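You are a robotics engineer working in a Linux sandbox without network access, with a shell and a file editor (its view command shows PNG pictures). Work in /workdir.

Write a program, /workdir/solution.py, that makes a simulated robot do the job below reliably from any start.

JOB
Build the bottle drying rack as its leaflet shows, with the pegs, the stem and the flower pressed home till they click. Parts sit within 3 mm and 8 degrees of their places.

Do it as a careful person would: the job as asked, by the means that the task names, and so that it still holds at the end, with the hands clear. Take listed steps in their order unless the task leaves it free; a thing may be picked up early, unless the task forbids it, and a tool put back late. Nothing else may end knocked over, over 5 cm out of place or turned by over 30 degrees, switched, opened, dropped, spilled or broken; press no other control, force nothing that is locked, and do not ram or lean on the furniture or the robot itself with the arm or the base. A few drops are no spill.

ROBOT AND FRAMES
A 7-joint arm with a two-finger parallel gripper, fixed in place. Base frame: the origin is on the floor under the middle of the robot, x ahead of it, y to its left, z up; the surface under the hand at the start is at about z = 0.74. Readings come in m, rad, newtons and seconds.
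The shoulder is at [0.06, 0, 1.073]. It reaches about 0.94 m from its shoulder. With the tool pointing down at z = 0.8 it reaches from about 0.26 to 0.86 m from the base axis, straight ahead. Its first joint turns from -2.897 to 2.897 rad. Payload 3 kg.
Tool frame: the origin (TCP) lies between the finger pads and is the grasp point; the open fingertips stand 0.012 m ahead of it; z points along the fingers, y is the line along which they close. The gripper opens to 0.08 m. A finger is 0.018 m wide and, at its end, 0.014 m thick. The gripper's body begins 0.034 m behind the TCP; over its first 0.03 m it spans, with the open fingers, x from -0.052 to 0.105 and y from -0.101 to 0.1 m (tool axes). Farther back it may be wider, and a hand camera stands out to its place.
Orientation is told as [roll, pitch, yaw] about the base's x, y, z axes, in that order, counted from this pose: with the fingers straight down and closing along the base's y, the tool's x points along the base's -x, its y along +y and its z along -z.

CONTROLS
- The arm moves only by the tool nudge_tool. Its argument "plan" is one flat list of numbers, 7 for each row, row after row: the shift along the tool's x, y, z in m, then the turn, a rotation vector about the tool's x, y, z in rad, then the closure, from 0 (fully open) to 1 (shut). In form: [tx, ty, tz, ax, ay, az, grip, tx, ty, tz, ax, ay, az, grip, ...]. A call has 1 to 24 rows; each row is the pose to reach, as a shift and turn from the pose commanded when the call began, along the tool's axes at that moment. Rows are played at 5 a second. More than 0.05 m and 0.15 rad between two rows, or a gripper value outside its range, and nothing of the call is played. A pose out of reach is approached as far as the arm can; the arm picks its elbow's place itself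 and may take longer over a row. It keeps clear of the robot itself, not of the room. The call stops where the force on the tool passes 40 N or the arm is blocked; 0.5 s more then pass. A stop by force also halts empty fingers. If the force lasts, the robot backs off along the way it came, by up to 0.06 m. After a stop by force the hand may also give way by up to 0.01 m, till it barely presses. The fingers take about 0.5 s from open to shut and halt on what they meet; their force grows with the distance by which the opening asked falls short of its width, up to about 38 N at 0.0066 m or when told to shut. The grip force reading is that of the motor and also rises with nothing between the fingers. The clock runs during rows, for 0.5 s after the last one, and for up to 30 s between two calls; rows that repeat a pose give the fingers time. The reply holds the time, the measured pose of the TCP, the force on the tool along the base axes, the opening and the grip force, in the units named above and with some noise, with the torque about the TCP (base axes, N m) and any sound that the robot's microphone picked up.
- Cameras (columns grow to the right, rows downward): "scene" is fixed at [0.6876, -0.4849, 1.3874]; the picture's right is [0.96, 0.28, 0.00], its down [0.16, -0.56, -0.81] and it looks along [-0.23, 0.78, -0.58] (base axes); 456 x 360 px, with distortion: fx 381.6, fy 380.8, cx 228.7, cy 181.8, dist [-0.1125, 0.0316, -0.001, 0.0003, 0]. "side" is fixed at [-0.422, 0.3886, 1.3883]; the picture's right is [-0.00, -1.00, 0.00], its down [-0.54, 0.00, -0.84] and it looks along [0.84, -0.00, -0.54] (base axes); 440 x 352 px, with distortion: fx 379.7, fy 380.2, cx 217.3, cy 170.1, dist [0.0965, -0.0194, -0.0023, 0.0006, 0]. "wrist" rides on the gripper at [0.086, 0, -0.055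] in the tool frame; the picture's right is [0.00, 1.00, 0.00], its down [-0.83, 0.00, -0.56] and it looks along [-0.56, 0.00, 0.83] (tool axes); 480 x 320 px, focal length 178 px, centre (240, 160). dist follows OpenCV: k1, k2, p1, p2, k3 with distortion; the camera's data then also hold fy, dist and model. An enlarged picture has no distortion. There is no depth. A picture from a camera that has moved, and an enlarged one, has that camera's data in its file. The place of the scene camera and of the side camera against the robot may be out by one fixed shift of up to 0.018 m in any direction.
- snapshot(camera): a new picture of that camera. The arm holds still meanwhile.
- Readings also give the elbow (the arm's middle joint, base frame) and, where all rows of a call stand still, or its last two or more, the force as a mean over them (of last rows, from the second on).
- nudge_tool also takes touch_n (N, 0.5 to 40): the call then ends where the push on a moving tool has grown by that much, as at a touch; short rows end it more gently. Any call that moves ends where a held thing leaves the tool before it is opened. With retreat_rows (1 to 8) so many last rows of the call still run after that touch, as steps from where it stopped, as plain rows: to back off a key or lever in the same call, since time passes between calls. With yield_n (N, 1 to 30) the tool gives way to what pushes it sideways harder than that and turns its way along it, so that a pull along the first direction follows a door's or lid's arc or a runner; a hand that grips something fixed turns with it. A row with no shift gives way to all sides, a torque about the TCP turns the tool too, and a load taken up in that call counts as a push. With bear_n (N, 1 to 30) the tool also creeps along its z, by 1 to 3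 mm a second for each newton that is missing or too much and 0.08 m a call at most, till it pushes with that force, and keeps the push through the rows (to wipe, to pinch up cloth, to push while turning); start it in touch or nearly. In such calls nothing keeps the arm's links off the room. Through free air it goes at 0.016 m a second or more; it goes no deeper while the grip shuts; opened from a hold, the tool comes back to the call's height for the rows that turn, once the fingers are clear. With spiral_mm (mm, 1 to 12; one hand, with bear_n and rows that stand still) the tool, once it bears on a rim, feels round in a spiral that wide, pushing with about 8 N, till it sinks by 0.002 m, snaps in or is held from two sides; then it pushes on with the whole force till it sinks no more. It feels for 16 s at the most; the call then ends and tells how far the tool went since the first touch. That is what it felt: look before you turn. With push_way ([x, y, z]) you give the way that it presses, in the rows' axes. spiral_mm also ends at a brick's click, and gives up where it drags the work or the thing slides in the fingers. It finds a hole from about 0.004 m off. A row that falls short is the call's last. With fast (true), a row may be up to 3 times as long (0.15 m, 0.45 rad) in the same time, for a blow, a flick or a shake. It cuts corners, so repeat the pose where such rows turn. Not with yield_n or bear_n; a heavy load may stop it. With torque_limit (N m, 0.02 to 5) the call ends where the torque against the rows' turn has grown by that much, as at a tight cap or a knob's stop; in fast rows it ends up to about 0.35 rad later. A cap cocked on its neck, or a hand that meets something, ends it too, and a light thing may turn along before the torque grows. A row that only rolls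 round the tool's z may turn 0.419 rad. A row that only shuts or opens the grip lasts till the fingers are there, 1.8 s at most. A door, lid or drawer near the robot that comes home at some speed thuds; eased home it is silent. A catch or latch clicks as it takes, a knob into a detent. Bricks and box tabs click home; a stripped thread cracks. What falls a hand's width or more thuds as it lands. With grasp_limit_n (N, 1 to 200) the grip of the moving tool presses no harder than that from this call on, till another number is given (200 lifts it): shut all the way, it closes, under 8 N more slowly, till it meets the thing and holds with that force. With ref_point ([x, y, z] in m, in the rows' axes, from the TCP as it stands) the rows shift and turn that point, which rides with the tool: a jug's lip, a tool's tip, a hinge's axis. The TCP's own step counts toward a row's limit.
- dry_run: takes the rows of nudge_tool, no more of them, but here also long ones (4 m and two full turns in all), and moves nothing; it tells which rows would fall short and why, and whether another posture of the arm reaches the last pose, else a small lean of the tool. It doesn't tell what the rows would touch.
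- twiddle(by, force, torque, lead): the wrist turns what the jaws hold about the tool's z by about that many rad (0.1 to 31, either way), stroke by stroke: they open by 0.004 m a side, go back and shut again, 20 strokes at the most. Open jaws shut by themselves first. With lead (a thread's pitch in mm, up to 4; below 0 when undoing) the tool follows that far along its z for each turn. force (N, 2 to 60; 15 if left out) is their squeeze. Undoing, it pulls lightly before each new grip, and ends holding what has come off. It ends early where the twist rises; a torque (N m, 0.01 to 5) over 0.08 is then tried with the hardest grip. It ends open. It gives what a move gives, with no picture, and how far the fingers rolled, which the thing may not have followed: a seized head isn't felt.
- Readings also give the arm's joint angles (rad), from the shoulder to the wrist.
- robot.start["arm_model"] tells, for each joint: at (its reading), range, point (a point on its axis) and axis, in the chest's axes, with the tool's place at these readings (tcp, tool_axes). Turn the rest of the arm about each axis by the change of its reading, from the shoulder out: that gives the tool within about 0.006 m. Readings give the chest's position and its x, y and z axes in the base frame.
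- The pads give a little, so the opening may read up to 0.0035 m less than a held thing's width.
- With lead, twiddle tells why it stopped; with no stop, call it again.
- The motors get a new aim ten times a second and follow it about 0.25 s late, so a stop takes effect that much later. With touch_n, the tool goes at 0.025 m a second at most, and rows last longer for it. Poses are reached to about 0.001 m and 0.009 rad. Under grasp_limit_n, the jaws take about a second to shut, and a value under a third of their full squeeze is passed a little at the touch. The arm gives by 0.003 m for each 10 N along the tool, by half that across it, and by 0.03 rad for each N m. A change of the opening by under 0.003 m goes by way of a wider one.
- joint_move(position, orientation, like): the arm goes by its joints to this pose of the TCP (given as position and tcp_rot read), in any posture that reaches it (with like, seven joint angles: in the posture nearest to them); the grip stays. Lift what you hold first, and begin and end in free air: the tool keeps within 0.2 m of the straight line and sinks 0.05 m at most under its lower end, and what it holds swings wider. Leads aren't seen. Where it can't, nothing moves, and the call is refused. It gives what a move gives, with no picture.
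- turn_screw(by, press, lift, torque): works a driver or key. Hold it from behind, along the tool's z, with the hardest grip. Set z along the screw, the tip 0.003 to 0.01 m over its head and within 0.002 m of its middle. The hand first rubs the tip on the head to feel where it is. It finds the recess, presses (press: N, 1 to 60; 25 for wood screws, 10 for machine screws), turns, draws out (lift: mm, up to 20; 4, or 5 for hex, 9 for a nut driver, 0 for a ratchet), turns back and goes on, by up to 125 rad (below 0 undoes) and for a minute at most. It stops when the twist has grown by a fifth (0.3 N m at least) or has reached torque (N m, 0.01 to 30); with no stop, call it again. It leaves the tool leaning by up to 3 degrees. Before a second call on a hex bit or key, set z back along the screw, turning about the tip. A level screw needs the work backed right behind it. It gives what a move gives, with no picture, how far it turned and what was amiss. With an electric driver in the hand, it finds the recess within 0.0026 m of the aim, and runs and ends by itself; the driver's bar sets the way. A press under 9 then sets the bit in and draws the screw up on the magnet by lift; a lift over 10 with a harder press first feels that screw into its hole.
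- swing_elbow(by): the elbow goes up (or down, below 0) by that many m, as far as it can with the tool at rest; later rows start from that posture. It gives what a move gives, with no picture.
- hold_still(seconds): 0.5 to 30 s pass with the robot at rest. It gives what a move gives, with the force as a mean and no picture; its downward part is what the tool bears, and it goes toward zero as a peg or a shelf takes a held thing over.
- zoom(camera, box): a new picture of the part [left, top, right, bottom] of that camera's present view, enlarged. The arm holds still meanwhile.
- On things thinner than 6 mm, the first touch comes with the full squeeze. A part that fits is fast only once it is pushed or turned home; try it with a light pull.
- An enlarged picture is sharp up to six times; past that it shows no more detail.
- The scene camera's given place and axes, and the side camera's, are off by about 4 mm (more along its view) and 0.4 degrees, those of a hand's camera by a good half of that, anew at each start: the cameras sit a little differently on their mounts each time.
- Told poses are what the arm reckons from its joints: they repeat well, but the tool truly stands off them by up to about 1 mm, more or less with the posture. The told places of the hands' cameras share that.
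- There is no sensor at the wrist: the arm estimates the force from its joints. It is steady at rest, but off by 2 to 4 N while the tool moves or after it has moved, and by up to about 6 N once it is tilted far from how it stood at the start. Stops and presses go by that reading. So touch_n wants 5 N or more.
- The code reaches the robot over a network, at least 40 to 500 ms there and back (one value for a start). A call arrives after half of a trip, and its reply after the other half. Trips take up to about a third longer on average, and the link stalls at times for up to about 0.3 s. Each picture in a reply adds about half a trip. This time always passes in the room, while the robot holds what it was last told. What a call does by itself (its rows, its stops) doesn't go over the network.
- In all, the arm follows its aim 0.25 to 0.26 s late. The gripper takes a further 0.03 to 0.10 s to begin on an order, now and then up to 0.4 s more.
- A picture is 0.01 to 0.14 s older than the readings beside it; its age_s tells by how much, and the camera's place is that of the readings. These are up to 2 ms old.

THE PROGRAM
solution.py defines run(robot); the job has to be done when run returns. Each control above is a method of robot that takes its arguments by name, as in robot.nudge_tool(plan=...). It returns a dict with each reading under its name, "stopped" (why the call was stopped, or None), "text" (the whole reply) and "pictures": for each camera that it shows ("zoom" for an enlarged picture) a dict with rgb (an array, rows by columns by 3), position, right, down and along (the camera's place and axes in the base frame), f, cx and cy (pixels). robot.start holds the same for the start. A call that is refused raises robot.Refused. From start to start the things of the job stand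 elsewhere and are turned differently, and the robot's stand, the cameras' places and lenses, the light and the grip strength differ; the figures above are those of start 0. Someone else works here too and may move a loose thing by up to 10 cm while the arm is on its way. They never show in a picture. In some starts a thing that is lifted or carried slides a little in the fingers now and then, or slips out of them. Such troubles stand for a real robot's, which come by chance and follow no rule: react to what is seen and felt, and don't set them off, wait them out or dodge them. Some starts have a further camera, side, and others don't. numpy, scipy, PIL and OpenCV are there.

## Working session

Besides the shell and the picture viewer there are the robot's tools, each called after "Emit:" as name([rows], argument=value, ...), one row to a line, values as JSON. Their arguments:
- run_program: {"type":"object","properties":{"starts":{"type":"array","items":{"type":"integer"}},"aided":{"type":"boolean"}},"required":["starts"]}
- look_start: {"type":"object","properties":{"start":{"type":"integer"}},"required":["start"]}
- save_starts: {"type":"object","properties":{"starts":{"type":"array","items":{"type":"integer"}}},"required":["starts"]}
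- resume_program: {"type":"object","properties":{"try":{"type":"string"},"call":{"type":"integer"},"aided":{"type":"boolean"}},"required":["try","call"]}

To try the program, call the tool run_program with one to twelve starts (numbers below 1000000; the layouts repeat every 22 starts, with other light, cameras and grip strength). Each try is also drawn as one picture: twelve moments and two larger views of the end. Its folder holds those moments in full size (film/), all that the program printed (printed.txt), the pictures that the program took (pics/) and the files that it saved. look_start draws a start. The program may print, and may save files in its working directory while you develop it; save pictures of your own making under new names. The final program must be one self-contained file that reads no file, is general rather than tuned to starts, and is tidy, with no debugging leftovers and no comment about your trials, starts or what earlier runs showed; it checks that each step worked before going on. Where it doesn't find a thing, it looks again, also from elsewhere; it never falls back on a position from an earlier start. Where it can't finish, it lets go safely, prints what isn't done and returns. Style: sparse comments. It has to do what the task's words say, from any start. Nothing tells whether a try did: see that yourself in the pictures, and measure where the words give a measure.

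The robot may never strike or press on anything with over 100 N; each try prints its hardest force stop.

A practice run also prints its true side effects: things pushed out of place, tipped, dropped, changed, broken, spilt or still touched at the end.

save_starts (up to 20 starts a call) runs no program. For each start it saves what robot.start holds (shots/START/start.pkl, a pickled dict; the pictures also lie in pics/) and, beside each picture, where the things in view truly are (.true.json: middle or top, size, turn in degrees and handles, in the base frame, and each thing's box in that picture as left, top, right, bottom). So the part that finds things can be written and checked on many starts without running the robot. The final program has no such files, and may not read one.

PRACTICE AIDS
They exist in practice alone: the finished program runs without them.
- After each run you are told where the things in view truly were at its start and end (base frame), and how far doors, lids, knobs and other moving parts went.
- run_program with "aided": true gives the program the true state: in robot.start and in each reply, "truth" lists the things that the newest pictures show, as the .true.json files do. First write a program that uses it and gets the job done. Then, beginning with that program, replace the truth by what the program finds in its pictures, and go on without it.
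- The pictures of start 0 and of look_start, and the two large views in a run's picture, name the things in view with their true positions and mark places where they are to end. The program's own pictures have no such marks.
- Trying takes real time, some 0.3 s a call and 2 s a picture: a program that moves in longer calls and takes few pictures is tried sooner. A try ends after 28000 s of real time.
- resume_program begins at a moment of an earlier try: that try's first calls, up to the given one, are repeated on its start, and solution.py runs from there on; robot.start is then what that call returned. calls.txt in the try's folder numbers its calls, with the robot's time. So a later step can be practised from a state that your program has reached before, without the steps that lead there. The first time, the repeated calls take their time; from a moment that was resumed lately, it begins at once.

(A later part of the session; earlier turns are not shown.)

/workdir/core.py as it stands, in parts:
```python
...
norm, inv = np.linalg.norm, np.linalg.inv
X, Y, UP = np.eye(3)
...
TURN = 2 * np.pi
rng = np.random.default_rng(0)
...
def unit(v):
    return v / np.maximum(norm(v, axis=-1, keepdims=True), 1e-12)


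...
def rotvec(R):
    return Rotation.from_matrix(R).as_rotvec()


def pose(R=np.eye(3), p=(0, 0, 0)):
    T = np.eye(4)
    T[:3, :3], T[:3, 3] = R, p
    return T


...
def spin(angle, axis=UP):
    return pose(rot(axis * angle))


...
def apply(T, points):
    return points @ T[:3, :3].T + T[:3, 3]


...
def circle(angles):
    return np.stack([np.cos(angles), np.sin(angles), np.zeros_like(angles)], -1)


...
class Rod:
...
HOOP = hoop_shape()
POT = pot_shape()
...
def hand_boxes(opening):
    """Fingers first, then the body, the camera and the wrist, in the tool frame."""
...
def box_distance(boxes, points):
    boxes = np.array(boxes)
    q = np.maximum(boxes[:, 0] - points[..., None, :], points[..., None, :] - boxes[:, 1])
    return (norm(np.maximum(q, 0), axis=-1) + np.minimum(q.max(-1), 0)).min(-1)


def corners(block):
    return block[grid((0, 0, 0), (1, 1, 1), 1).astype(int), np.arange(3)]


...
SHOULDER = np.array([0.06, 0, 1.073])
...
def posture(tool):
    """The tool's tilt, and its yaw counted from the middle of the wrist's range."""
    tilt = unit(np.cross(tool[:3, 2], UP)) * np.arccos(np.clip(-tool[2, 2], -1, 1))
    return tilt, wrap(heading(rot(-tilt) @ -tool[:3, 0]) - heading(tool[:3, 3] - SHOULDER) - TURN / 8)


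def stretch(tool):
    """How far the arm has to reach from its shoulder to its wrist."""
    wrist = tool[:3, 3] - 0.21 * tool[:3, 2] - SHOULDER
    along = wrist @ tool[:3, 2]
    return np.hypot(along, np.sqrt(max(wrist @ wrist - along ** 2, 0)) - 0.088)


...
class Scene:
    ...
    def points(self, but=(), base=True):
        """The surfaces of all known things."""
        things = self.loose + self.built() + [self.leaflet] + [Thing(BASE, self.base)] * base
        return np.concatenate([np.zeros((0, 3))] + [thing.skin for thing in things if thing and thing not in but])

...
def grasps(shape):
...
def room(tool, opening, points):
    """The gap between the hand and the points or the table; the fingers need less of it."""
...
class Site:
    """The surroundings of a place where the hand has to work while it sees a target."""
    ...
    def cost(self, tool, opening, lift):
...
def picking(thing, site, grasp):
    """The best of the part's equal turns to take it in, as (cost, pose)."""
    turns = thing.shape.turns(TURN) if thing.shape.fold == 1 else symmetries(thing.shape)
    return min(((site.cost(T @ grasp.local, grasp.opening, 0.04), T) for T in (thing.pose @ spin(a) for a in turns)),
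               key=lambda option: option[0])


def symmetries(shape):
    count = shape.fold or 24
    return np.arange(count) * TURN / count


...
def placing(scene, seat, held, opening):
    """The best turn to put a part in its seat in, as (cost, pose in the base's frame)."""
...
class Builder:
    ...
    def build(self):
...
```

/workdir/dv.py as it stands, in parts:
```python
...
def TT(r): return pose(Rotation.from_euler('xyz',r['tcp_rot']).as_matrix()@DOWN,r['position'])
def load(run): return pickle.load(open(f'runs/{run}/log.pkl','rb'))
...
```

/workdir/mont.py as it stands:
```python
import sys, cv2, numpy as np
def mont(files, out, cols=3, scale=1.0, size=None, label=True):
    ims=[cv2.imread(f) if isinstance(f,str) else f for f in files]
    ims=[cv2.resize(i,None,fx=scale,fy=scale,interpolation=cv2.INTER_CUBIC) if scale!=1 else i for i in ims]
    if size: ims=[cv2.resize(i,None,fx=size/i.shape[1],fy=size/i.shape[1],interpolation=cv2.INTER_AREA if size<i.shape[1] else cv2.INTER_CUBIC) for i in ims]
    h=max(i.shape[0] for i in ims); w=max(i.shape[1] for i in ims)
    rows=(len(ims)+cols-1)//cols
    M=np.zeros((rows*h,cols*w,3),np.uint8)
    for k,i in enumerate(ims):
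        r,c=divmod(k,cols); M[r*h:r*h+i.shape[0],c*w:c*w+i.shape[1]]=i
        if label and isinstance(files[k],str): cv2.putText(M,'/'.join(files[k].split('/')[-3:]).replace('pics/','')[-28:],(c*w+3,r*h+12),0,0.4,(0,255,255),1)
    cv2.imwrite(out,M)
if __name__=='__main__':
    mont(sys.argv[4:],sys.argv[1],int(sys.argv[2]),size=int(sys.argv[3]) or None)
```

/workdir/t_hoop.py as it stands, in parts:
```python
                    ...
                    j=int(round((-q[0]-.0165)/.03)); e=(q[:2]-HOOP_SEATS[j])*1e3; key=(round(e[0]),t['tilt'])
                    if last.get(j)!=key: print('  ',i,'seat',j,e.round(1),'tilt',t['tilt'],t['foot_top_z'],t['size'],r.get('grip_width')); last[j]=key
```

```bash
cd /workdir && for s in 1 4 7; do echo start $s; grep ' fit[0-9]* base' runs/016_start$s/printed.txt | awk '{printf "%s ", $NF}'; echo; grep ' fit[0-9]* \(hoop\|short\|tall\|pot\|wide\|stem\)' runs/016_start$s/printed.txt | awk '$NF<0.76{printf "%s ", $NF}'; echo; done; grep -n 'lowered\|pressed' runs/016_start4/printed.txt | cut -c1-120; python3 mont.py v/a1.png 2 800 runs/016_start4/fits/{096,098,099,100}.jpg; grep 'fit09[4-9]' runs/016_start4/printed.txt
```

```text
start 1
0.7383 0.7388 0.7388 0.7393 0.7394 0.7393 0.7394 0.7394 0.7392 0.7391 0.7390 0.7390 0.7390 0.7391 0.7390 0.7392 0.7390 0.7391 0.7391 0.7391 0.7390 0.7392 0.7393 0.7390 0.7390 0.7390 0.7390 0.7388 0.7388 0.7390 0.7390 
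0.7429 0.7428 0.7424 0.7420 0.7422 0.7421 0.7430 0.7423 0.7422 0.7431 0.7428 0.7422 0.7424 0.7420 0.7419 0.7434 0.7431 0.7430 0.7432 0.7449 0.7451 0.7435 0.7449 0.7448 0.7437 0.7448 0.7448 0.7432 0.7446 0.7449 0.7426 0.7440 0.7441 0.7438 0.7448 0.7448 0.7459 0.7461 0.7453 0.7468 0.7497 0.7484 0.7414 0.7428 0.7427 
start 4
0.7377 0.7385 0.7386 0.7376 0.7379 0.7377 0.7378 0.7377 0.7377 0.7375 0.7375 0.7375 0.7375 0.7375 0.7371 0.7373 0.7371 0.7369 0.7370 0.7372 0.7373 0.7374 0.7379 0.7377 0.7377 0.7376 0.7376 0.7377 0.7378 0.7378 0.7379 0.7379 
0.7424 0.7419 0.7413 0.7425 0.7408 0.7410 0.7426 0.7417 0.7409 0.7430 0.7416 0.7408 0.7431 0.7416 0.7428 0.7374 0.7377 0.7379 0.7419 0.7436 0.7438 0.7413 0.7428 0.7430 0.7423 0.7441 0.7429 0.7420 0.7436 0.7437 0.7416 0.7428 0.7427 0.7417 0.7427 0.7426 0.7451 0.7475 0.7472 0.7375 0.7375 0.7375 
start 7
0.7398 0.7402 0.7402 0.7399 0.7400 0.7401 0.7400 0.7401 0.7399 0.7402 0.7399 0.7401 0.7399 
0.7438 0.7430 0.7435 0.7436 0.7428 0.7438 0.7433 0.7425 0.7422 0.7436 0.7430 0.7432 0.7433 0.7426 0.7425 
14:    lowered False -0.0013 of 0.0132 stop 0.0 False [0.6, -0.1, 1.0]
25:    lowered False -0.001 of 0.0132 stop 0.0 False [0.9, 2.0, 3.1]
37:    lowered True -0.0014 of 0.0132 stop 0.0 False [-0.2, 2.0, -0.4]
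48:    lowered False -0.0004 of 0.0132 stop 0.0 False [1.4, 1.1, 3.7]
60:    lowered True 0.015 of 0.0132 stop 0.0 False [1.7, 0.9, 0.9]
63:    lowered False 0.0008 of 0.0132 stop 0.0 False [1.1, 0.4, 5.4]
74:    lowered False 0.0002 of 0.0092 stop 0 False [-1.6, 3.0, 4.4]
86:    lowered True 0.0034 of 0.012 stop 0.0 False [0.7, 0.7, -1.9]
87:    pressed False [0.0, 2.6, 4.8] 0.0023663239215139242
89:    pressed True [-1.8, 3.9, 11.4] 0.00026632392151393347
101:    lowered True 0.0032 of 0.012 stop 0.0 False [1.0, 0.5, -2.3]
102:    pressed False [-0.8, 2.3, 6.7] 0.0023451178967528463
104:    pressed True [-2.1, 3.0, 8.4] 4.5117896752877584e-05
116:    lowered False 0.0003 of 0.012 stop 0.0 True [-0.3, 1.5, 6.0]
128:    lowered True 0.0024 of 0.012 stop 0.0 False [1.4, 1.8, -2.0]
129:    pressed False [0.4, 3.5, 3.5] 0.0013829114125120112
131:    pressed True [0.0, 1.5, 9.3] -0.0007182675265037242
143:    lowered True 0.0023 of 0.012 stop 0.0 False [0.0, 0.9, -4.4]
144:    pressed False [0.2, 2.3, 5.2] 0.0019215159023182604
146:    pressed True [-1.9, 5.1, 10.0] -0.0002727796261878801
158:    lowered True 0.0034 of 0.012 stop 0.0 False [0.9, 1.3, -0.9]
159:    pressed False [-0.3, 2.0, 6.4] 0.0034182449250798053
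161:    pressed True [0.9, 2.0, 7.6] -0.0003800276933001445
173:    lowered True 0.0035 of 0.012 stop 0.0 True [-4.2, 1.3, 0.3]
      #290 fit094 base q 0.71 d(tool) [ 0.  -0.6 -0. ] mm rot [ 0. -0. -0.] deg z 0.7378
      #290 fit095 stem q 0.73 d(tool) [ 0.  -0.5 -0.3] mm rot [-0. -0.  0.] deg z 0.7824
      #296 fit096 wide ring q 0.78 d(tool) [0.1 0.9 1.9] mm rot [ 0.8  0.4 -0.4] deg z 0.7375
      #298 fit097 wide ring q 0.80 d(tool) [-0.4 -0.9 -0. ] mm rot [-0.2 -0.4 -0. ] deg z 0.7375
      #298 fit098 wide ring q 0.77 d(tool) [-0.4 -0.8 -0.1] mm rot [-0.3 -0.3 -0. ] deg z 0.7375
      #305 fit099 base q 0.72 d(tool) [ 0.3 -0.4 -0. ] mm rot [ 0.   0.  -0.1] deg z 0.7379
```

View /workdir/v/a1.png

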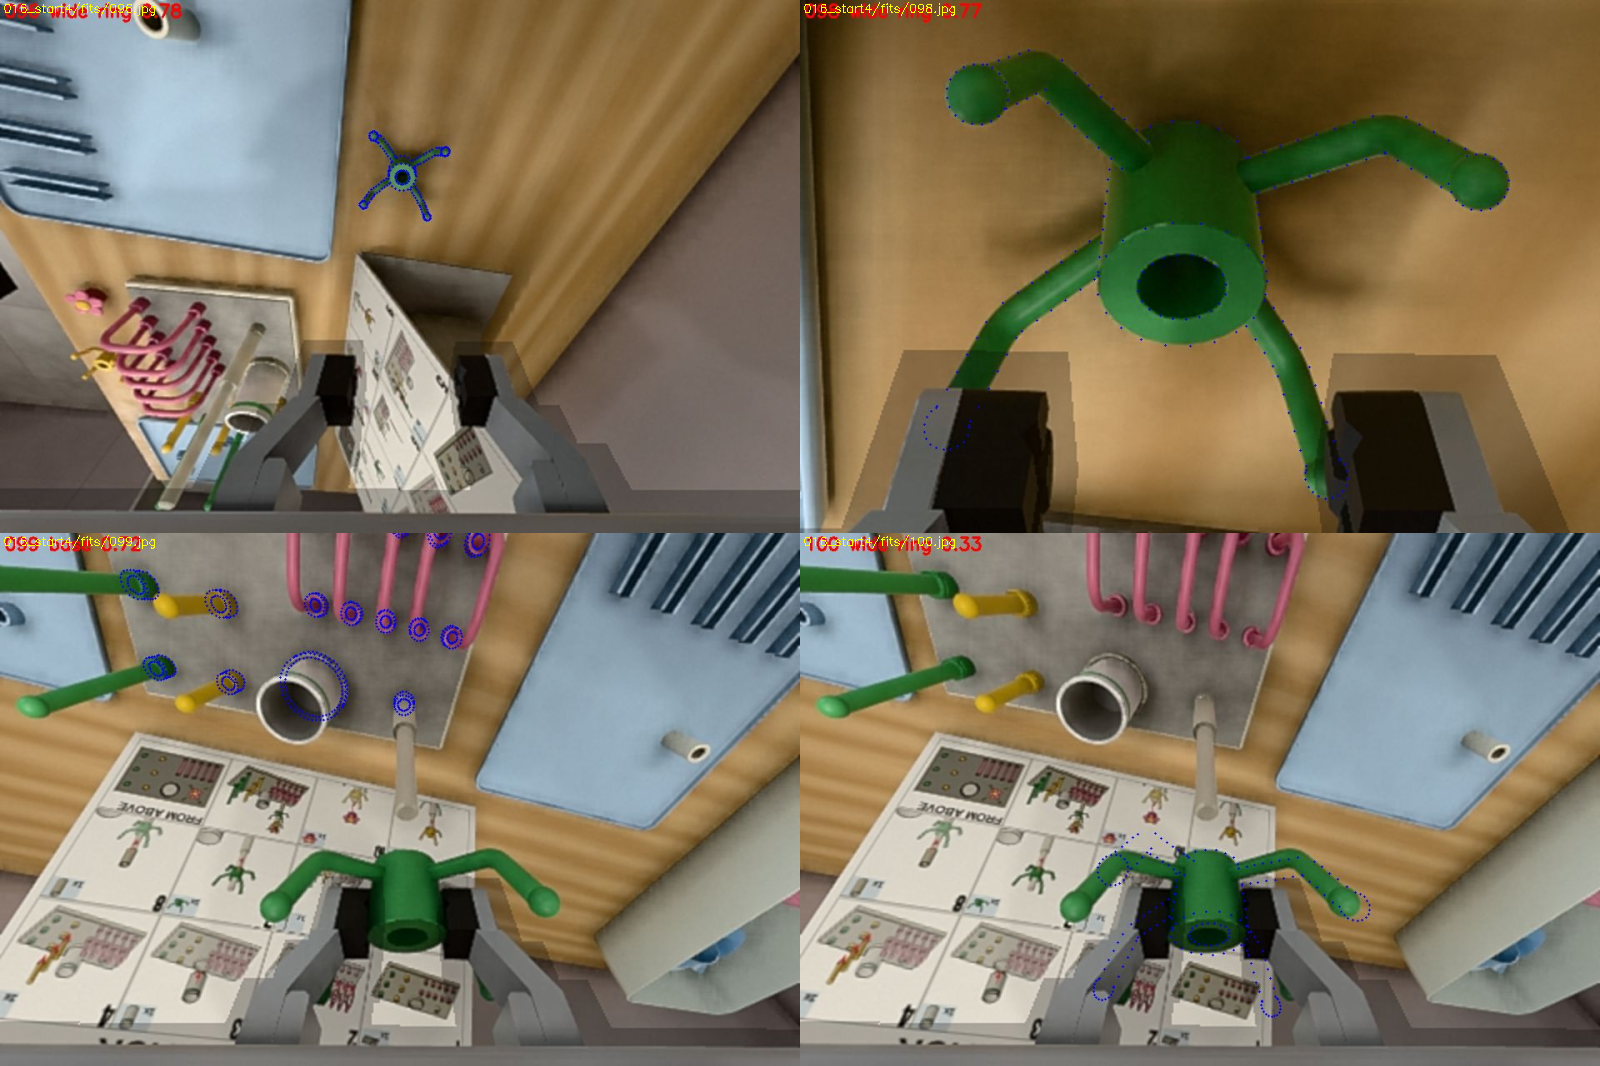

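```bash
cd /workdir && cat > replay.py <<'E'
from dv import *
class Fake:
    class Refused(Exception): pass
    def __init__(s,L,stop): s.L,s.i,s.start,s.stop=L,0,L[0][2],stop
    def __getattr__(s,name):
        def call(**k):
            s.i+=1
            if s.i>=s.stop: raise KeyboardInterrupt
            assert s.L[s.i][0]==name,(s.i,name)
            return s.L[s.i][2]
        return call
def replay(run,stop):
    b=Builder(Fake(load(run),stop))
    try: b.build()
    except KeyboardInterrupt: pass
    return b
E
python3 - <<'E'
from replay import *
import glob,json
print({tuple(t['foot_top_z']) for f in glob.glob('shots/*/pics/*scene.true.json') for t in (lambda d: d if isinstance(d,list) else d.get('things',d))(json.load(open(f))) if 'base' in t['name']})
b=replay('016_start7',56); sc=b.scene
seat=sc.seats[1]
g=grasps(HOOP)[0]
home=sc.base@seat.local
site=Site(sc,apply(home,circle(np.arange(6)*TURN/6)*0.008+UP*seat.depth))
for a in symmetries(HOOP):
    tool=home@spin(a)@g.local
    print(site.cost(tool,0.018,0.025),room(tool,0.018,site.points),posture(tool),(box_distance(hand_boxes(0.018), apply(inv(tool), site.doubt)) < 0.018).sum())
pot=[t for t in sc.loose if t.shape is POT][0]; print(pot.pose)
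site=Site(sc,apply(pot.pose,np.outer([.5,.2,.9],UP*.08)),[pot])
for g in grasps(POT):
    print(rotvec(g.local[:3,:3]),picking(pot,site,g)[0],placing(sc,sc.seats[5],inv(g.local),0.064)[0], min(stretch(pot.pose@spin(a)@g.local) for a in symmetries(POT)))
im=np.zeros((700,700,3),np.uint8)
def P(p): return (int(350-p[1]*330),int(600-p[0]*330))
for p in sc.doubt: cv2.circle(im,P(p),1,(0,0,255))
for p in sc.points(): cv2.circle(im,P(p),1,(0,255,0))
cv2.imwrite('v/a1.png',im)
E
python3 mont.py v/a2.png 2 700 v/a1.png runs/016_start7/pics/000_scene.png; ls runs/016_start7/pics | head -5
```

```text
{(0.74, 0.773)}
    width 0.0066
    placing cost 0.02
    lowered False -0.0015 of 0.0132 stop 0.0 False [-1.0, 2.4, 1.7]
0.6004791551399014 0.004426838478557068 (array([-0.0013,  0.0016,  0.    ]), np.float64(-2.2487276372150533)) 0
0.5918001283738997 0.00442683847855679 (array([-0.0013,  0.0016,  0.    ]), np.float64(0.8928650163747394)) 0
[[ 0.7727 -0.6348  0.0088  0.8566]
 [ 0.6346  0.7727  0.0168  0.3077]
 [-0.0175 -0.0074  0.9998  0.7407]
 [ 0.      0.      0.      1.    ]]
[0.     3.1416 0.    ] inf 0.010556022012849914 0.7718891862375992
[-0.     -2.9716 -0.    ] inf 0.0073992409244494975 0.7390189051557858
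[0.     2.9716 0.    ] inf 0.012949265389320699 0.7390189051557858
[-0.     -2.7916 -0.    ] inf 0.006069151063687921 0.7093903364526456
[0.     2.7916 0.    ] inf 0.011651753651919743 0.7093903364526455
[-0.     -2.5916 -0.    ] inf 0.004464886727218271 0.6847253234633067
[0.     2.5916 0.    ] inf 0.01225069546632615 0.6847253234633067
000_scene.json
000_scene.png
000_side.json
000_side.png
000_wrist.json
```

View /workdir/v/a2.png

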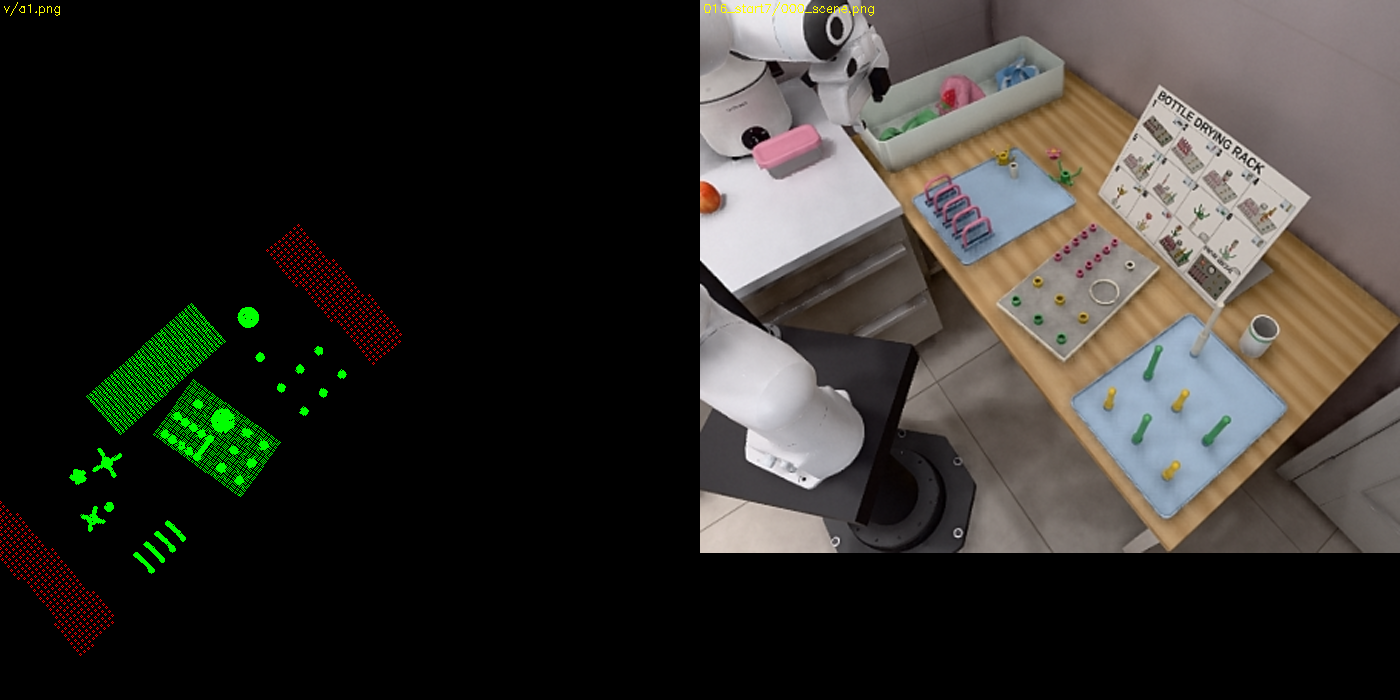

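```bash
cd /workdir && python3 - <<'E'
from dv import *
import glob
def links(tool):
    z=tool[:3,2]; back=tool[:3,3]-0.207*z; out=back-SHOULDER; u=unit(out-(out@z)*z); W=back-0.088*u; a=np.cross(u,z)
    inward=unit(unit(SHOULDER-W)+0.4*UP)
    return [Rod(back+0.06*z,back-0.04*z,0.048),Rod(back,W,0.054),Rod(W,W+0.08*a,0.055),Rod(W+0.07*a,W+0.03*a+0.25*inward,0.055)],a
ims=[]
for s in (0,4,7,12,2,16):
    S=pickle.load(open(f'shots/{s}/start.pkl','rb')); tool=TT(S)
    for cam in ('scene','side'):
        if cam not in S['pictures']: continue
        p=S['pictures'][cam]; im=cv2.resize(np.ascontiguousarray(p['rgb'][...,::-1]),None,fx=2,fy=2,interpolation=cv2.INTER_CUBIC)
        R=np.array([p['right'],p['down'],p['along']]); eye=np.array(p['position'])
        K=np.array([[p['f'],0,p['cx']],[0,p.get('fy',p['f']),p['cy']],[0,0,1]])
        def pr(P): return cv2.projectPoints((P-eye)@R.T,np.zeros(3),np.zeros(3),K,np.array(p.get('dist',[0]*5),float))[0][:,0]*2
        rods,a=links(tool)
        for r,c in zip(rods,[(0,0,255),(0,255,0),(255,0,0),(255,0,255)]):
            sph=unit(rng.normal(size=(400,3)))*r.radius
            cv2.polylines(im,[cv2.convexHull(np.int32(pr(np.r_[sph+r.a,sph+r.b])))],True,c,1)
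        for b in hand_boxes(0.08)[6:11]:
            cv2.polylines(im,[cv2.convexHull(np.int32(pr(apply(tool,corners(b)))))],True,(0,255,255),1)
        if cam=='side' or s in(4,12): ims.append(im)
print(a,len(ims))
mont(ims[:6],'v/a1.png',3,size=620)
E
```

```text
[-0.9552  0.296  -0.    ] 8
```

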